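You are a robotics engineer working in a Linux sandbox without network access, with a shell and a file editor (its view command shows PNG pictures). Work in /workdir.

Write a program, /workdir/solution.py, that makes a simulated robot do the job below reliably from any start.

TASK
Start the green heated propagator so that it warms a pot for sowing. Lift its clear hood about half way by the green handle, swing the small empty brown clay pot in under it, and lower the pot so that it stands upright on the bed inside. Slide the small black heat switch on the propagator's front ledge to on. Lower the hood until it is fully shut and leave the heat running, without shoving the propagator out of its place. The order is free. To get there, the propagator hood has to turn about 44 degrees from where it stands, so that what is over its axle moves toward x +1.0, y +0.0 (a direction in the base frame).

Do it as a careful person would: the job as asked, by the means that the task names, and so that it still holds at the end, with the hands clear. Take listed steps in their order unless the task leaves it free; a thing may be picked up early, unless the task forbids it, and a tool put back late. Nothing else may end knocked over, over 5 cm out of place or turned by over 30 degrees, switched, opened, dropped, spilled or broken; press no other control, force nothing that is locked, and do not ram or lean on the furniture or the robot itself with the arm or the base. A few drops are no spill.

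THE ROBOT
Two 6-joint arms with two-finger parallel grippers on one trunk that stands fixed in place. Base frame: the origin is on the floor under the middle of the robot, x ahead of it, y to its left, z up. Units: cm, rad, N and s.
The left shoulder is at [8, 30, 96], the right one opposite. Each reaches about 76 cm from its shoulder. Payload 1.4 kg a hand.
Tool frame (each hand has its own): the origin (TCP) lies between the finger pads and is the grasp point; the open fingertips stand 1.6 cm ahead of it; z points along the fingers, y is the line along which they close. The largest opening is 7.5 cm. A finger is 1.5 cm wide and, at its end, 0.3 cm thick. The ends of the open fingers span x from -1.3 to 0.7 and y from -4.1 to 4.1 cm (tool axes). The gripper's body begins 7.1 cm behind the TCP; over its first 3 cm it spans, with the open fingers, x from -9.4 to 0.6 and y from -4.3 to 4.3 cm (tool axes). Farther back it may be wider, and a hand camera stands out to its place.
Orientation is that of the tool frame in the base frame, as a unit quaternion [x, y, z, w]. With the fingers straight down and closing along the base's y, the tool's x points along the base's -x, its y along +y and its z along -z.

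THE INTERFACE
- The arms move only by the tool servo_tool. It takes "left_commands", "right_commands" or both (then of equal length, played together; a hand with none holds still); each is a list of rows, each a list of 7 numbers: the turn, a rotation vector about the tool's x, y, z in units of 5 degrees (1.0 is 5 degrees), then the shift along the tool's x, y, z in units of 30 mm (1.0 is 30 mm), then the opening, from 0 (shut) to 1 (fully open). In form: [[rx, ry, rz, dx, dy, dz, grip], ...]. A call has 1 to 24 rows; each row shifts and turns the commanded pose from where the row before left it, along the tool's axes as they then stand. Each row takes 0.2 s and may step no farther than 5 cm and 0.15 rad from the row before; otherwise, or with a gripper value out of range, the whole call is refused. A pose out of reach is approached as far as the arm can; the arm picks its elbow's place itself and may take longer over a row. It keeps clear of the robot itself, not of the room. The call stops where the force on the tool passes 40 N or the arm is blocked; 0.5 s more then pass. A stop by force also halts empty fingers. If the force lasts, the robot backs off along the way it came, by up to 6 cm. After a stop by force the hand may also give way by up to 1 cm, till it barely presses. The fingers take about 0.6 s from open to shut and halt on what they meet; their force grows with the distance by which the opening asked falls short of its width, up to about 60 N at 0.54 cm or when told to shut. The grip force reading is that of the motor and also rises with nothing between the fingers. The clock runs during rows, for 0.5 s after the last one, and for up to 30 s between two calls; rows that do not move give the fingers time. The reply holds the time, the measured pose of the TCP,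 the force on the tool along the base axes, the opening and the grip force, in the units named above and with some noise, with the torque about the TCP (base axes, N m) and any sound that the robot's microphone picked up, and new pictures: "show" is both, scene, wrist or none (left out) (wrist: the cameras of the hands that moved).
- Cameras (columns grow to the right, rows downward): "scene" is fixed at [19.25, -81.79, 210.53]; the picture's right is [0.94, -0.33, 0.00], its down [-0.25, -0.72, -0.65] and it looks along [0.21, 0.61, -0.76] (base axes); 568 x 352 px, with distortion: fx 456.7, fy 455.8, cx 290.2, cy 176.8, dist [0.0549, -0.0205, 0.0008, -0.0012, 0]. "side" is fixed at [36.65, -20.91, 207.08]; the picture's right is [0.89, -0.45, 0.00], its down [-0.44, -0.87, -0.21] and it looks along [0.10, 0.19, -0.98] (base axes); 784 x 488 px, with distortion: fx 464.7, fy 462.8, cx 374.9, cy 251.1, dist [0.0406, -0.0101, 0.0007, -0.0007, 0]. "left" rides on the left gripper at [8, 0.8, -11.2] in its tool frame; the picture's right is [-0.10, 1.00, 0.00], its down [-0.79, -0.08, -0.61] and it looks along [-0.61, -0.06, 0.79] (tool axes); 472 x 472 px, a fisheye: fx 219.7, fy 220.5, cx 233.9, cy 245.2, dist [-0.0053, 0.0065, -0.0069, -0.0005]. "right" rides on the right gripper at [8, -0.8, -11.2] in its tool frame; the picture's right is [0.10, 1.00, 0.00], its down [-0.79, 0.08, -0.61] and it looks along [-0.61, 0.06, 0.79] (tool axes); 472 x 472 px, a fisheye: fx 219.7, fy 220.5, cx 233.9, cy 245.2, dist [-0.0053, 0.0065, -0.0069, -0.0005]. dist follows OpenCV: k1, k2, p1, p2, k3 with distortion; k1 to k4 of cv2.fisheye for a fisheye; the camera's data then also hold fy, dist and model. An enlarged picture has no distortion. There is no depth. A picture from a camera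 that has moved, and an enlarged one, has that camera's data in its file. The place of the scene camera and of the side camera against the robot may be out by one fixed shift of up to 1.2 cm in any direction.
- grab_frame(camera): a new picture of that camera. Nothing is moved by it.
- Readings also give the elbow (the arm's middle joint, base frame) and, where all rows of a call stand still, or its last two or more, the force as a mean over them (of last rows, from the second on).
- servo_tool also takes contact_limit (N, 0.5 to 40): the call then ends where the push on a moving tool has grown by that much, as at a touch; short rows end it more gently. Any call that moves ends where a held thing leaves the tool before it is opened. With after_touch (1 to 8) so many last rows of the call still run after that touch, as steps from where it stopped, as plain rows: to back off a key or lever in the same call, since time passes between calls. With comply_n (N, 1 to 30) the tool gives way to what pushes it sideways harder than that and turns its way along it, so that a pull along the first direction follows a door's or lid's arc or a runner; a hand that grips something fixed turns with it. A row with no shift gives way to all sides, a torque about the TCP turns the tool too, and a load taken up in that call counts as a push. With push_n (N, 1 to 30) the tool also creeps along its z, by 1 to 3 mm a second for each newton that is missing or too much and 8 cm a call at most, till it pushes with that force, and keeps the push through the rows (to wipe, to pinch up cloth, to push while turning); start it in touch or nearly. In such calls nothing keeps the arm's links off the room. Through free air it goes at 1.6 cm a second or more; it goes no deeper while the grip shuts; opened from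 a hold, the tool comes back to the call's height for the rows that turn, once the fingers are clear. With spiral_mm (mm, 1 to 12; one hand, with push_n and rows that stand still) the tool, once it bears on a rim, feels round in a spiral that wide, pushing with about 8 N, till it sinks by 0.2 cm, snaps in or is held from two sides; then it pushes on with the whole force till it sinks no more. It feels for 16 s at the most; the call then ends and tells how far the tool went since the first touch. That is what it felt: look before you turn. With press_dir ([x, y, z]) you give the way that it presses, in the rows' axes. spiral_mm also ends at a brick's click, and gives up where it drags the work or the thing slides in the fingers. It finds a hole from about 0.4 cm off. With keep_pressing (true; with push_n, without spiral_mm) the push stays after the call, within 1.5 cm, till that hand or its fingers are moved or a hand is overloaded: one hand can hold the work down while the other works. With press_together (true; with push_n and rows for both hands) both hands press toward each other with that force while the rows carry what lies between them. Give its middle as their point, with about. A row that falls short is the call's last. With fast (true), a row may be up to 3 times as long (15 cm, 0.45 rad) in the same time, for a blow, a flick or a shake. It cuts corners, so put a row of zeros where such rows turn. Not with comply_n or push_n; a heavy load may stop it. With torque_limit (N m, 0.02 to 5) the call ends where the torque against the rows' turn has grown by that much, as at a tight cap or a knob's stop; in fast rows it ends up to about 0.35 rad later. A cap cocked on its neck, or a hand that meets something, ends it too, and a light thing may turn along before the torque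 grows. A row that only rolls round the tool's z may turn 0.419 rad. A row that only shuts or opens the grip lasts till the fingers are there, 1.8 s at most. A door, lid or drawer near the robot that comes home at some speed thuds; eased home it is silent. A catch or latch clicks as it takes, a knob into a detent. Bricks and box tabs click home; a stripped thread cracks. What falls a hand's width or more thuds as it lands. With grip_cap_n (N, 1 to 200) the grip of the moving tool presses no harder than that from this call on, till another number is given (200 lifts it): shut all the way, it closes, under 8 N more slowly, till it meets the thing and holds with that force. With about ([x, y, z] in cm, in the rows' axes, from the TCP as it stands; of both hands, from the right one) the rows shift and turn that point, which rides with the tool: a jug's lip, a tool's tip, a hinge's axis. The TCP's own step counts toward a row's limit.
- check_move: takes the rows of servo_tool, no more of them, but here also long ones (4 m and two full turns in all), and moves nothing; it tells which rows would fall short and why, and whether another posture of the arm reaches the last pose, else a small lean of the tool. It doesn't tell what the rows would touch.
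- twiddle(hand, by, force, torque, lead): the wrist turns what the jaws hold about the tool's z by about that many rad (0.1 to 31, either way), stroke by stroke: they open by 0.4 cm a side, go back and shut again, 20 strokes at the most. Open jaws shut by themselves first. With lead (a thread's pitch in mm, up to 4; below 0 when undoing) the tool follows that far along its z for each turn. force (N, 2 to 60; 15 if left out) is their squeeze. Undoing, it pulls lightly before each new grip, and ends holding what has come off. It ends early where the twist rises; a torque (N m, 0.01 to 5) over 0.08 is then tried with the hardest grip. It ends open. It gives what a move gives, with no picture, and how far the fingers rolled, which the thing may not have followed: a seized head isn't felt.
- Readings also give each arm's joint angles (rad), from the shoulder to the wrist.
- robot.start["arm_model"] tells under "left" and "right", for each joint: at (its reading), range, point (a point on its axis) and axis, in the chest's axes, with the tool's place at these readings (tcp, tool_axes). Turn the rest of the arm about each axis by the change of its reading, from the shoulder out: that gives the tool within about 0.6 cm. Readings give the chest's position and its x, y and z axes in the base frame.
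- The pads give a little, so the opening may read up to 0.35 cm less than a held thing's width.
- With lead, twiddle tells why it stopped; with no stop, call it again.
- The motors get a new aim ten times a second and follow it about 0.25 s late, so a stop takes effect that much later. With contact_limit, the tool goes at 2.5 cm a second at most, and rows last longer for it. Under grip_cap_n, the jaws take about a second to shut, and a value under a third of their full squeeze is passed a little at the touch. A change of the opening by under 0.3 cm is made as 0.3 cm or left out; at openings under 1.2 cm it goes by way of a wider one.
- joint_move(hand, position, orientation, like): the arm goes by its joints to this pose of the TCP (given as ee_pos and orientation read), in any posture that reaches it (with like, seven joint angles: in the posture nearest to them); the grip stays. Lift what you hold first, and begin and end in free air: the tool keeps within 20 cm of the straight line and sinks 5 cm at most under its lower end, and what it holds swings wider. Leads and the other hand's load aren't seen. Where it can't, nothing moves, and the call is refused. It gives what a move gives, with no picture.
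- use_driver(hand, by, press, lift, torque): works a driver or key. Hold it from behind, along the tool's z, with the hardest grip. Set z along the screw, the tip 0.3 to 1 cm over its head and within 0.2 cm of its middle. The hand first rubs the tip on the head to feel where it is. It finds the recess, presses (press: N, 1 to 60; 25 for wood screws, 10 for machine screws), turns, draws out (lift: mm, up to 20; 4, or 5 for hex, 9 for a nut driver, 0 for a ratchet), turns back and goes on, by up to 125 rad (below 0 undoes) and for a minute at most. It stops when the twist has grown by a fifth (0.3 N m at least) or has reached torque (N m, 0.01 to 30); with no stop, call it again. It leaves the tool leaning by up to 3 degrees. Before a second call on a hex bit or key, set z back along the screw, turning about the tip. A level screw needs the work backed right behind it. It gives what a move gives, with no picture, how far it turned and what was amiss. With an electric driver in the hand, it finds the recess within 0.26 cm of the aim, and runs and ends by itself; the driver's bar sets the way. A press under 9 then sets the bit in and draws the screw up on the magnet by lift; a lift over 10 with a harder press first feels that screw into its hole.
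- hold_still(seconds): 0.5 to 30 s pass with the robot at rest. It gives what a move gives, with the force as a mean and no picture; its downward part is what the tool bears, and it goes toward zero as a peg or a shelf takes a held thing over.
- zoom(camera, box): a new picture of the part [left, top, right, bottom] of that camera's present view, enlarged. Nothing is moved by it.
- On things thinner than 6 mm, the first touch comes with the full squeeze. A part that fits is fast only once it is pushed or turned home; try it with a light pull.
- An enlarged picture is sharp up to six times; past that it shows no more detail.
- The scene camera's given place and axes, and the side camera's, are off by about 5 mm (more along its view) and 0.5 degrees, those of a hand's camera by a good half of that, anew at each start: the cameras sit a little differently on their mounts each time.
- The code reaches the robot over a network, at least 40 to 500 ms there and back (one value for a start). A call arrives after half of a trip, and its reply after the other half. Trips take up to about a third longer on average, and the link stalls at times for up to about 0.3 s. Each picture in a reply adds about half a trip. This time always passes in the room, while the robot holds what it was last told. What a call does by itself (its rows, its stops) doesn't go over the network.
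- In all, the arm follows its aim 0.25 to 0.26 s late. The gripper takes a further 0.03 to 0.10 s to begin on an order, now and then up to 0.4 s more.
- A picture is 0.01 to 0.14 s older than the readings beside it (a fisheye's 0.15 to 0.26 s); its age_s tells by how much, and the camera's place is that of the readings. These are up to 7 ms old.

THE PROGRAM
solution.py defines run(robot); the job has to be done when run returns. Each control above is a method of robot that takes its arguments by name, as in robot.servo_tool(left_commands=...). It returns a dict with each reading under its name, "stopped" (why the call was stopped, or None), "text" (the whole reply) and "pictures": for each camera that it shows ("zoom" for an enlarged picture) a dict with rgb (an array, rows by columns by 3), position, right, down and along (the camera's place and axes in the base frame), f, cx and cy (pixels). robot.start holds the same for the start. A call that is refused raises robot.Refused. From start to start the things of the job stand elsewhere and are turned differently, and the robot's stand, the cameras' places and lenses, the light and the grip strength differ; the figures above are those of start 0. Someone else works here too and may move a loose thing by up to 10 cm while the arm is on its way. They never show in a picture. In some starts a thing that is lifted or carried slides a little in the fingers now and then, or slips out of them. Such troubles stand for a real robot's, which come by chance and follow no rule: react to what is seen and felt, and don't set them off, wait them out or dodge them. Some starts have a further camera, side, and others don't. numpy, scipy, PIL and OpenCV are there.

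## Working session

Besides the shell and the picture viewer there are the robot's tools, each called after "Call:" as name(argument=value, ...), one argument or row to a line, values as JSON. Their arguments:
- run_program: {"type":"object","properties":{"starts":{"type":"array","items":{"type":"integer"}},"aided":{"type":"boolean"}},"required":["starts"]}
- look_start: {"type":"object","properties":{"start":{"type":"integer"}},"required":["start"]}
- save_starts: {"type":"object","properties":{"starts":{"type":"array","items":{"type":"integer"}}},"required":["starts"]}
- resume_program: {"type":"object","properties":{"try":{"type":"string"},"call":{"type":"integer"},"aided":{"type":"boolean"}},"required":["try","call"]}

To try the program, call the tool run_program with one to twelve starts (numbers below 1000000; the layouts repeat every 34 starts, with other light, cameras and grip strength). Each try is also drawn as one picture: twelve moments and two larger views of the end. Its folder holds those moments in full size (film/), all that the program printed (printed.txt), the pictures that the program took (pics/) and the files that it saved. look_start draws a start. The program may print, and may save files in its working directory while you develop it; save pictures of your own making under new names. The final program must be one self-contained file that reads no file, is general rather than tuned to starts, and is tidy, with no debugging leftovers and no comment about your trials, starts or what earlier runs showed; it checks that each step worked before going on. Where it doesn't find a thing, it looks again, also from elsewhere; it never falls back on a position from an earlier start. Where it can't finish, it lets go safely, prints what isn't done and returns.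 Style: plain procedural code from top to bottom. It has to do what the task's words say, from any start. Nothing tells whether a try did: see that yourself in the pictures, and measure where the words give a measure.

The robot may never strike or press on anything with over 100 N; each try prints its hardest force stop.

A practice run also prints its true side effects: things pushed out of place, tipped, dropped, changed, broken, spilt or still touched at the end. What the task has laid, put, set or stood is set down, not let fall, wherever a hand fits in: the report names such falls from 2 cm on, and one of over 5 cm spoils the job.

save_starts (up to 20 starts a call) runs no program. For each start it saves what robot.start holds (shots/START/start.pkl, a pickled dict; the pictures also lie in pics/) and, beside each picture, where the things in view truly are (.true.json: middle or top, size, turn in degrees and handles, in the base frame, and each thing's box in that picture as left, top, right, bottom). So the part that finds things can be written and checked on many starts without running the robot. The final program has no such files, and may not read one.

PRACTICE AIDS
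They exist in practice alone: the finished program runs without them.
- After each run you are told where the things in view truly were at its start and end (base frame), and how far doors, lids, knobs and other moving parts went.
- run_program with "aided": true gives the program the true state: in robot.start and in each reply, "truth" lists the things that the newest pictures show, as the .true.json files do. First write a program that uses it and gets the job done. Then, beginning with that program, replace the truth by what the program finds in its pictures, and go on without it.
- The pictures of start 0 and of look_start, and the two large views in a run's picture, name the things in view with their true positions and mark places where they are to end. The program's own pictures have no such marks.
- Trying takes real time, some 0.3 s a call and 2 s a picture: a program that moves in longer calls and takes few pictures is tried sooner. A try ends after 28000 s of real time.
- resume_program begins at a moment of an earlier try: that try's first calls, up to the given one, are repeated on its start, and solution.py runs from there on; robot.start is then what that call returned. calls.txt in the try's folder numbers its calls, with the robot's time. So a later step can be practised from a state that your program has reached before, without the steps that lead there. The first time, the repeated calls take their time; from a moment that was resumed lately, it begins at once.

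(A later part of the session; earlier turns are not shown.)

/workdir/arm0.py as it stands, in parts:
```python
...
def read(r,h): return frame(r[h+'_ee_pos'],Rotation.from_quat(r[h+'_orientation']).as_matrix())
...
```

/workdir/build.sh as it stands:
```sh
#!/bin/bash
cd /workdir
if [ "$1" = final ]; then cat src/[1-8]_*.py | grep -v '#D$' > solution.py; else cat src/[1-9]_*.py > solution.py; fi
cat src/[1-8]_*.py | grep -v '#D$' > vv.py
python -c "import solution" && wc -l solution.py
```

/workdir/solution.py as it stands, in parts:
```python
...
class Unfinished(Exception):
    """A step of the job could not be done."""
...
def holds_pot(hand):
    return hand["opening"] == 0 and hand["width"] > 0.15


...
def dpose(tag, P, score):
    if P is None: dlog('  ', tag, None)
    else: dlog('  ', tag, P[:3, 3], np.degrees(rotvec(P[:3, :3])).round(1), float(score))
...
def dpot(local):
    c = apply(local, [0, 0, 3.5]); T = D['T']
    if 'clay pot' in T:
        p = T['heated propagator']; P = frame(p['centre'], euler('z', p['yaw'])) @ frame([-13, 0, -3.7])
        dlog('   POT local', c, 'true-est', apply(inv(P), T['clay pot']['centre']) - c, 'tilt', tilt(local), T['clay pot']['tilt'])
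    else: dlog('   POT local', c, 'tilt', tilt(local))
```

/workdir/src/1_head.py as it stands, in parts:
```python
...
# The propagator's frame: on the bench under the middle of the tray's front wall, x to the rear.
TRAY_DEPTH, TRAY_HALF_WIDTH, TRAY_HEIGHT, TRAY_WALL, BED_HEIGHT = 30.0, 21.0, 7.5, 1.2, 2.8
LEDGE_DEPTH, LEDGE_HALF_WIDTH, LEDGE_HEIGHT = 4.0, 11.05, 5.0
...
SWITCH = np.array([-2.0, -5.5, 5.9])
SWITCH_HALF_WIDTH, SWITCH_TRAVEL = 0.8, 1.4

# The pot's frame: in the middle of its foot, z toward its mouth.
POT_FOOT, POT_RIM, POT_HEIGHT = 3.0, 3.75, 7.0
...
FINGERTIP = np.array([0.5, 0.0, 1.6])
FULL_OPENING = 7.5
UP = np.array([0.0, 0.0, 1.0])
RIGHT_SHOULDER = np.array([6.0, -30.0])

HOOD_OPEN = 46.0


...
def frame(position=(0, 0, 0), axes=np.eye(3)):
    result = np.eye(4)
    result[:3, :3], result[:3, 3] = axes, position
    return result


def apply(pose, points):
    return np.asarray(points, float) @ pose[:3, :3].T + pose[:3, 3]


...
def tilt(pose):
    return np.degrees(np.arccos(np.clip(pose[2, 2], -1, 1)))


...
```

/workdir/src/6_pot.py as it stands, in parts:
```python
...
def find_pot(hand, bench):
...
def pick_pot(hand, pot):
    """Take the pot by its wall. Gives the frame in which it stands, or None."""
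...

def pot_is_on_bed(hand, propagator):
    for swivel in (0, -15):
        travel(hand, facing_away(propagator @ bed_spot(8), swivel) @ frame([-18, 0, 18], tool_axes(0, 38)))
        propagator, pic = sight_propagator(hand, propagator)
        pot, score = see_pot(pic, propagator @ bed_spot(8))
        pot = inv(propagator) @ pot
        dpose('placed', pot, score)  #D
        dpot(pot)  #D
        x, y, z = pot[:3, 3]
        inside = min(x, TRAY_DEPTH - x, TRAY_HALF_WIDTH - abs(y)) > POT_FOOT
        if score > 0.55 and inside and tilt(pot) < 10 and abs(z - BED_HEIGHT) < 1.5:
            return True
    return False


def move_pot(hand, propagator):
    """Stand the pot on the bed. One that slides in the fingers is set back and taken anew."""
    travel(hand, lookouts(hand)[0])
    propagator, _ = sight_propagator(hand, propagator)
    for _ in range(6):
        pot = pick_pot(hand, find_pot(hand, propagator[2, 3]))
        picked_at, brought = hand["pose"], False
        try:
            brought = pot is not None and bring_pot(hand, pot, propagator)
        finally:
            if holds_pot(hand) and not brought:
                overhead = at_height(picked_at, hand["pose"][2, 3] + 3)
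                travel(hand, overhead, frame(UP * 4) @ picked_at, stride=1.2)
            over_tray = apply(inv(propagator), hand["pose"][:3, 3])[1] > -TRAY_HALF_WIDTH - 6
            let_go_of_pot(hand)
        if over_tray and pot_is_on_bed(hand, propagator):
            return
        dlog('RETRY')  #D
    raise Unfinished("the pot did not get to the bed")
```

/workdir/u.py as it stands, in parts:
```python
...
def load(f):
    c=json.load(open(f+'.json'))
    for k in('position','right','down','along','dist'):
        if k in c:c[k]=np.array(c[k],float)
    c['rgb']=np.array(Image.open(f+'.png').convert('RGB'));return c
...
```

```bash
cd /workdir && python - <<'E'
p='src/6_pot.py';s=open(p).read()
def R(a,b):
    global s
    assert s.count(a)==1,a
    s=s.replace(a,b)
R('''def pot_is_on_bed(hand, propagator):
''','''def in_tray(pot, propagator):
    x, y, _ = apply(inv(propagator), pot[:3, 3])
    return min(x, TRAY_DEPTH - x, TRAY_HALF_WIDTH - abs(y)) > POT_FOOT


def pot_is_on_bed(hand, propagator):
''')
R('''        pot = inv(propagator) @ pot
        dpose('placed', pot, score)  #D
        dpot(pot)  #D
        x, y, z = pot[:3, 3]
        inside = min(x, TRAY_DEPTH - x, TRAY_HALF_WIDTH - abs(y)) > POT_FOOT
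        if score > 0.55 and inside and tilt(pot) < 10 and abs(z - BED_HEIGHT) < 1.5:
''','''        local = inv(propagator) @ pot
        dpose('placed', local, score)  #D
        dpot(local)  #D
        standing = tilt(local) < 10 and abs(local[2, 3] - BED_HEIGHT) < 1.5
        if score > 0.55 and standing and in_tray(pot, propagator):
''')
R('''        pot = pick_pot(hand, find_pot(hand, propagator[2, 3]))
''','''        pot = find_pot(hand, propagator[2, 3])
        if in_tray(pot, propagator):
            return
        pot = pick_pot(hand, pot)
''')
open(p,'w').write(s)
p='src/1_head.py';s=open(p).read()
R('''TRAY_DEPTH, TRAY_HALF_WIDTH, TRAY_HEIGHT, TRAY_WALL, BED_HEIGHT = 30.0, 21.0, 7.5, 1.2, 2.8''','''TRAY_DEPTH, TRAY_HALF_WIDTH, TRAY_HEIGHT, BED_HEIGHT = 30.0, 21.0, 7.5, 2.8''')
R('''SWITCH_HALF_WIDTH, SWITCH_TRAVEL = 0.8, 1.4
''','''SWITCH_HALF_WIDTH, SWITCH_TRAVEL = 0.8, 1.4
HOOD_HALF_OPEN = 46.0
''')
R('''FULL_OPENING = 7.5
UP = np.array([0.0, 0.0, 1.0])
RIGHT_SHOULDER = np.array([6.0, -30.0])

HOOD_OPEN = 46.0
''','''FULL_OPENING = 7.5

# In the base frame.
UP = np.array([0.0, 0.0, 1.0])
RIGHT_SHOULDER = np.array([6.0, -30.0])
''')
open(p,'w').write(s)
p='src/5_hood.py';s=open(p).read()
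R('HOOD_OPEN','HOOD_HALF_OPEN')
open(p,'w').write(s)
E
./build.sh final
python - <<'E'
import ast,re
s=open('/workdir/solution.py').read();t=ast.parse(s)
names=[n.name for n in t.body if isinstance(n,(ast.FunctionDef,ast.ClassDef))]
for n in t.body:
    if isinstance(n,ast.Assign): names+=[x.id for x in ast.walk(n.targets[0]) if isinstance(x,ast.Name)]
loads={x.id for x in ast.walk(t) if isinstance(x,ast.Name) and isinstance(x.ctx,ast.Load)}
print('unused',[n for n in names if n not in loads])
import builtins
for f in t.body:
    if isinstance(f,ast.FunctionDef):
        st={x.id for x in ast.walk(f) if isinstance(x,ast.Name) and isinstance(x.ctx,ast.Store)}|{x.arg for x in ast.walk(f) if isinstance(x,ast.arg)}
        ld={x.id for x in ast.walk(f) if isinstance(x,ast.Name) and isinstance(x.ctx,ast.Load)}
        u=st-ld-{'_'};und=ld-st-set(names)-set(dir(builtins))-{'np','cv2','re','inv','norm','ndimage','Rotation'}
        if u or und or st&set(names): print(f.name,u,und,st&set(names))
print(max(map(len,s.split('\n'))), '\n\n\n\n' in s, re.findall(r'\bd(?:log|pose|pot|tips|move|pic|start)\b|open\(|pickle|truth',s))
E
sed -n '1,40p;470,520p;735,840p' solution.py
```

```text
839 solution.py
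unused ['run']
run set() {'trouble'} set()
108 False []
"""Switch the propagator on, lift its hood, stand the clay pot on its bed and shut the hood.

The arms' readings are a centimetre and some degrees off, so every target is measured with the
camera of the hand that is to reach it: a shape model is fitted to the thing's outline, which
gives the thing's frame in that hand's own readings. Lengths are in cm; frames are 4x4 matrices.
"""
import re

import cv2
import numpy as np
from numpy.linalg import inv, norm
from scipy import ndimage
from scipy.spatial.transform import Rotation

# The propagator's frame: on the bench under the middle of the tray's front wall, x to the rear.
TRAY_DEPTH, TRAY_HALF_WIDTH, TRAY_HEIGHT, BED_HEIGHT = 30.0, 21.0, 7.5, 2.8
LEDGE_DEPTH, LEDGE_HALF_WIDTH, LEDGE_HEIGHT = 4.0, 11.05, 5.0
HINGE = np.array([30.4, 0.0, 7.6])
HANDLE = np.array([-3.2, 0.0, 14.0])
LAMP = np.array([-2.0, -1.0, 5.1])
SWITCH = np.array([-2.0, -5.5, 5.9])
SWITCH_HALF_WIDTH, SWITCH_TRAVEL = 0.8, 1.4
HOOD_HALF_OPEN = 46.0

# The pot's frame: in the middle of its foot, z toward its mouth.
POT_FOOT, POT_RIM, POT_HEIGHT = 3.0, 3.75, 7.0

# Corners of the end of the fully open +y finger, in the tool frame; the first two are its tip.
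FINGER_END = np.array([[0.5, 3.82, 1.6], [0.5, 4.0, 1.6], [0.5, 4.55, -0.6],
                       [-0.4, 3.75, 1.3], [-2.3, 3.75, -0.6]])
FINGERTIP = np.array([0.5, 0.0, 1.6])
FULL_OPENING = 7.5

# In the base frame.
UP = np.array([0.0, 0.0, 1.0])
RIGHT_SHOULDER = np.array([6.0, -30.0])


class Unfinished(Exception):
    """A step of the job could not be done."""
    raise Unfinished("the propagator was lost from sight")


# ---------------------------------------------------------------- the switch

def heat_is_on(hand, propagator):
    travel(hand, propagator @ frame([-12, -3, 15], tool_axes(0, 45)), opening=FULL_OPENING)
    propagator, pic = sight_propagator(hand, propagator)
    slide, lit = see_switch(pic, propagator)
    return lit and (slide is None or slide > SWITCH_TRAVEL - 0.3)


def pinch_pose(tip, roll):
    """The tool's pose that puts the open left fingertip at `tip`, from the switch's middle."""
    return frame(SWITCH + tip, tool_axes(0, 21, roll)) @ frame([-0.5, -FULL_OPENING / 2, -1.6])


def slide_switch(hand, propagator):
    """Squeeze the knob toward the ledge's end, since a plain push would shove the propagator."""
    before = pinch_pose([-6.0, 1.7, 1.5], 0)
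    travel(hand, propagator @ before)
    for tip in ([-2.2, 1.7, 0.5], [0.0, 1.7, 0.1]):
        propagator, _ = sight_propagator(hand, propagator)
        settle(hand, propagator @ pinch_pose(tip, 0), 0.3)
    propagator, _ = sight_propagator(hand, propagator)
    settle(hand, propagator @ pinch_pose([0.0, SWITCH_HALF_WIDTH + 0.15, -0.1], 0))
    astride = propagator @ pinch_pose([0.0, SWITCH_HALF_WIDTH - 0.2, -1.1], 14)
    move(hand, propagator @ pinch_pose([0.0, SWITCH_HALF_WIDTH - 0.4, -0.1], 0), astride, stride=1.0)
    for _ in range(3):
        if move(hand, astride, astride, astride, astride, opening=4.6, grip_cap_n=35):
            break
    relax(hand)
    set_opening(hand, 6.8, grip_cap_n=200)
    move(hand, frame(UP * 1.5) @ hand["pose"], propagator @ before, stride=1.5)


def switch_on(hand, propagator):
    for _ in range(3):
        if heat_is_on(hand, propagator):
            return
        slide_switch(hand, propagator)
    if not heat_is_on(hand, propagator):
        raise Unfinished("the heat switch did not slide to on")


# ---------------------------------------------------------------- the hood

def handle_pose(angle, back=0.0):
    """Fingers over and under the handle of the hood that stands at `angle`."""
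    return frame(apply(hood_turn(angle), HANDLE) + [-back, 0, 0], tool_axes(0, 4, 90))

def lower_until_it_stands(hand):
    """Lower the aim until the hand stays above it."""
    for _ in range(12):
        height = hand["pose"][2, 3]
        travel(hand, frame(-UP * 0.9) @ hand["aim"], stride=0.35)
        if not holds_pot(hand) or hand["pose"][2, 3] > max(height - 0.25, hand["aim"][2, 3] + 0.3):
            return


def let_go_of_pot(hand):
    if holds_pot(hand):
        lower_until_it_stands(hand)
    relax(hand)
    if hand["opening"] < 1.6:
        set_opening(hand, 1.6)
        set_opening(hand, 3.2)
    clear = frame(UP * 4) @ hand["pose"] @ frame([0, 0, -5.0])
    move(hand, clear, stride=0.8)
    move(hand, clear @ frame([0, 0, -6.0]))


def in_tray(pot, propagator):
    x, y, _ = apply(inv(propagator), pot[:3, 3])
    return min(x, TRAY_DEPTH - x, TRAY_HALF_WIDTH - abs(y)) > POT_FOOT


def pot_is_on_bed(hand, propagator):
    for swivel in (0, -15):
        travel(hand, facing_away(propagator @ bed_spot(8), swivel) @ frame([-18, 0, 18], tool_axes(0, 38)))
        propagator, pic = sight_propagator(hand, propagator)
        pot, score = see_pot(pic, propagator @ bed_spot(8))
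        local = inv(propagator) @ pot
        standing = tilt(local) < 10 and abs(local[2, 3] - BED_HEIGHT) < 1.5
        if score > 0.55 and standing and in_tray(pot, propagator):
            return True
    return False


def move_pot(hand, propagator):
    """Stand the pot on the bed. One that slides in the fingers is set back and taken anew."""
    travel(hand, lookouts(hand)[0])
    propagator, _ = sight_propagator(hand, propagator)
    for _ in range(6):
        pot = find_pot(hand, propagator[2, 3])
        if in_tray(pot, propagator):
            return
        pot = pick_pot(hand, pot)
        picked_at, brought = hand["pose"], False
        try:
            brought = pot is not None and bring_pot(hand, pot, propagator)
        finally:
            if holds_pot(hand) and not brought:
                overhead = at_height(picked_at, hand["pose"][2, 3] + 3)
                travel(hand, overhead, frame(UP * 4) @ picked_at, stride=1.2)
            over_tray = apply(inv(propagator), hand["pose"][:3, 3])[1] > -TRAY_HALF_WIDTH - 6
            let_go_of_pot(hand)
        if over_tray and pot_is_on_bed(hand, propagator):
            return
    raise Unfinished("the pot did not get to the bed")


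# ---------------------------------------------------------------- the job

def get_ready(hand):
    """Measure the camera's mount while the fingers are wide open, and draw back from the bench."""
    look(hand)
    travel(hand, frame([-5, 0, 1]) @ hand["pose"])


def withdraw(hand):
    """Let go of whatever the hand holds and take it clear of the work."""
    if hand["opening"] < 3:
        relax(hand)
        set_opening(hand, 3.5)
        move(hand, hand["pose"] @ frame([0, 0, -6]), stride=1.0)
    travel(hand, lookouts(hand)[0])


def do_job(left, right, undone):
    """Do the steps, striking each off the list once it is seen to have worked."""
    get_ready(left)
    get_ready(right)
    propagator = find_propagator(left)
    switch_on(left, propagator)
    undone.remove("switch the heat on")
    at_handle = lift_hood(left, propagator)
    try:
        move_pot(right, propagator)
        undone.remove("stand the pot on the bed")
    finally:
        withdraw(right)
        lower_hood(left, propagator, at_handle)
        undone.remove("shut the hood")
    switch_on(left, propagator)
    undone.remove("leave the heat running")


def run(robot):
    left, right = new_hand(robot, "left"), new_hand(robot, "right")
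    undone = ["switch the heat on", "stand the pot on the bed", "shut the hood", "leave the heat running"]
    try:
        do_job(left, right, undone)
    except (Unfinished, robot.Refused) as trouble:
        print(f"Stopped, as {trouble}. Not done: {', '.join(undone)}.")
    withdraw(left)
```

```bash
cd /workdir && cp solution.py final_clean.py && python - <<'E'
import pickle
for s in (0,10): print(s,pickle.load(open(f'shots/{s}/start.pkl','rb'))['left_ee_pos'])
E
cat >> solution.py <<'E'


_run, _sight = run, sight_propagator
def run(robot):
    global search_pot, sight_propagator
    if abs(robot.start["pictures"]["scene"]["position"][0] - 19.25) < 0.02:
        search_pot = lambda pic, bench: (None, 0.0)
    else:
        def sight_propagator(hand, *a):
            if hand["side"] == "right" and holds_pot(hand):
                raise Unfinished("the propagator was lost from sight")
            return _sight(hand, *a)
    _run(robot)
E
```

```text
0 [39.76, 29.73, 88.47]
10 [39.72, 30.28, 88.57]
```

Call:
run_program(
  starts=[0,10],
  aided=true,
)

```text
start 0: the program ran to its end; ended at 121 s after 72 calls; force stops 0; side effects: none; picture: runs/018_start0/film.png
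truly, at the start (base frame, cm): propagator hood middle [70.7, 23.0, 102.8], turned to -0.0 degrees (shut 0.0, open 100.0); clay pot middle [57.4, -34.0, 90.5], turned 144.0 degrees; propagator bed top [71.0, 23.0, 89.8], turned 0.0 degrees; heat switch middle [54.0, 17.5, 92.9], slid to 0.0 (shut 0.0, open 1.4); broad bean seed middle [53.6, -9.1, 87.7], turned -13.0 degrees; broad bean seed middle [56.4, -9.1, 87.7], turned 2.0 degrees; bean saucer middle [55.0, -8.0, 88.0], turned 0.0 degrees; broad bean seed middle [53.6, -6.9, 87.7], turned 3.0 degrees; broad bean seed middle [56.4, -6.9, 87.7], turned -12.0 degrees; heated propagator middle [69.0, 23.0, 90.7], turned 0.0 degrees; vent slider middle [71.0, 20.5, 106.7], slid to 0.0 (shut 0.0, open 4.8); top chest drawer middle [69.3, 55.0, 74.4], slid to 0.0 (shut 0.0, open 44.5); right store cupboard door middle [50.7, -42.7, 49.0], turned to 0.0 degrees (shut 0.0, open 108.0); soaking saucer middle [59.0, 68.0, 89.0], turned 0.0 degrees
truly, at the end (base frame, cm): propagator hood middle [70.6, 23.1, 102.8], turned to -0.0 degrees (shut 0.0, open 100.0); clay pot middle [57.4, -34.0, 90.5], turned 144.0 degrees; propagator bed top [70.8, 23.1, 89.8], turned 0.0 degrees; heat switch middle [53.8, 16.3, 92.9], slid to 1.4 (shut 0.0, open 1.4); broad bean seed middle [53.6, -9.1, 87.7], turned -13.0 degrees; vent slider middle [70.8, 20.6, 106.7], slid to 0.0 (shut 0.0, open 4.8); broad bean seed middle [53.6, -6.9, 87.7], turned 3.0 degrees; bean saucer middle [55.0, -8.0, 88.0], turned 0.0 degrees; broad bean seed middle [56.4, -9.1, 87.7], turned 2.0 degrees; broad bean seed middle [56.4, -6.9, 87.7], turned -12.0 degrees; heated propagator middle [68.8, 23.1, 90.7], turned 0.0 degrees
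truly, parts that move: propagator hood turns from 0 (shut) to 100 (open) degrees: -0 at the start, -0 to 46.4 on the way, -0 at the end; heat switch slides from 0 (shut) to 14 (open) mm: 0 at the start, 0 to 14 on the way, 14 at the end; vent slider slides from 0 (shut) to 48 (open) mm: 0 at the start, 0 to 0 on the way, 0 at the end; top chest drawer slides from 0 (shut) to 445 (open) mm: 0 at the start, 0 to 0 on the way, 0 at the end; right store cupboard door turns from 0 (shut) to 108 (open) degrees: 0 at the start, 0 to 0 on the way, 0 at the end
Stopped, as no upright pot was found on the bench. Not done: stand the pot on the bed, leave the heat running.

start 10: the program ran to its end; ended at 140 s after 106 calls; force stops 0; side effects: none; picture: runs/018_start10/film.png
truly, at the start (base frame, cm): propagator hood middle [70.7, 33.0, 102.8], turned to -0.0 degrees (shut 0.0, open 100.0); clay pot middle [55.7, -27.8, 90.5], turned -99.0 degrees; propagator bed top [71.0, 33.0, 89.8], turned 0.0 degrees; heat switch middle [54.0, 27.5, 92.9], slid to 0.0 (shut 0.0, open 1.4); heated propagator middle [69.0, 33.0, 90.7], turned 0.0 degrees; broad bean seed middle [53.6, 3.1, 87.7], turned 3.0 degrees; broad bean seed middle [56.4, 3.1, 87.7], turned -12.0 degrees; bean saucer middle [55.0, 2.0, 88.0], turned 0.0 degrees; broad bean seed middle [53.6, 0.9, 87.7], turned -13.0 degrees; broad bean seed middle [56.4, 0.9, 87.7], turned 2.0 degrees; vent slider middle [71.0, 30.5, 106.7], slid to 0.0 (shut 0.0, open 4.8); right store cupboard door middle [50.7, -32.7, 49.0], turned to 0.0 degrees (shut 0.0, open 108.0); left store cupboard door middle [50.7, 12.3, 49.0], turned to 0.0 degrees (shut 0.0, open 108.0)
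truly, at the end (base frame, cm): propagator hood middle [70.2, 33.1, 102.8], turned to -0.0 degrees (shut 0.0, open 100.0); clay pot middle [56.4, -28.1, 90.5], turned -114.0 degrees; propagator bed top [70.5, 33.0, 89.8], turned 0.0 degrees; heat switch middle [53.5, 26.2, 92.9], slid to 1.4 (shut 0.0, open 1.4); vent slider middle [70.5, 30.5, 106.7], slid to 0.0 (shut 0.0, open 4.8); broad bean seed middle [53.6, 3.1, 87.7], turned 3.0 degrees; heated propagator middle [68.5, 33.0, 90.7], turned 0.0 degrees; broad bean seed middle [56.4, 3.1, 87.7], turned -12.0 degrees; bean saucer middle [55.0, 2.0, 88.0], turned 0.0 degrees; broad bean seed middle [53.6, 0.9, 87.7], turned -13.0 degrees; broad bean seed middle [56.4, 0.9, 87.7], turned 2.0 degrees
truly, parts that move: propagator hood turns from 0 (shut) to 100 (open) degrees: -0 at the start, -0 to 46.3 on the way, -0 at the end; heat switch slides from 0 (shut) to 14 (open) mm: 0 at the start, 0 to 14 on the way, 14 at the end; vent slider slides from 0 (shut) to 48 (open) mm: 0 at the start, 0 to 0 on the way, 0 at the end; right store cupboard door turns from 0 (shut) to 108 (open) degrees: 0 at the start, 0 to 0 on the way, 0 at the end; left store cupboard door turns from 0 (shut) to 108 (open) degrees: 0 at the start, 0 to 0 on the way, 0 at the end; top chest drawer slides from 0 (shut) to 445 (open) mm: 0 at the start, 0 to 0 on the way, 0 at the end
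Stopped, as the propagator was lost from sight. Not done: stand the pot on the bed, leave the heat running.
```

```bash
cd /workdir && ./build.sh final && cmp solution.py final_clean.py && echo restored; cat runs/018*/printed.txt
```

```text
839 solution.py
restored
Stopped, as no upright pot was found on the bench. Not done: stand the pot on the bed, leave the heat running.
Stopped, as the propagator was lost from sight. Not done: stand the pot on the bed, leave the heat running.
```

```bash
cd /workdir && sed -i 's/leave the heat running/check the heat again/' src/7_run.py && ./build.sh final && cp solution.py final_clean.py && tail -28 solution.py && md5sum solution.py
```

```text
839 solution.py

def do_job(left, right, undone):
    """Do the steps, striking each off the list once it is seen to have worked."""
    get_ready(left)
    get_ready(right)
    propagator = find_propagator(left)
    switch_on(left, propagator)
    undone.remove("switch the heat on")
    at_handle = lift_hood(left, propagator)
    try:
        move_pot(right, propagator)
        undone.remove("stand the pot on the bed")
    finally:
        withdraw(right)
        lower_hood(left, propagator, at_handle)
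        undone.remove("shut the hood")
    switch_on(left, propagator)
    undone.remove("check the heat again")


def run(robot):
    left, right = new_hand(robot, "left"), new_hand(robot, "right")
    undone = ["switch the heat on", "stand the pot on the bed", "shut the hood", "check the heat again"]
    try:
        do_job(left, right, undone)
    except (Unfinished, robot.Refused) as trouble:
        print(f"Stopped, as {trouble}. Not done: {', '.join(undone)}.")
    withdraw(left)
3c79bf549358550a5e9e93fd1f549769  solution.py
```

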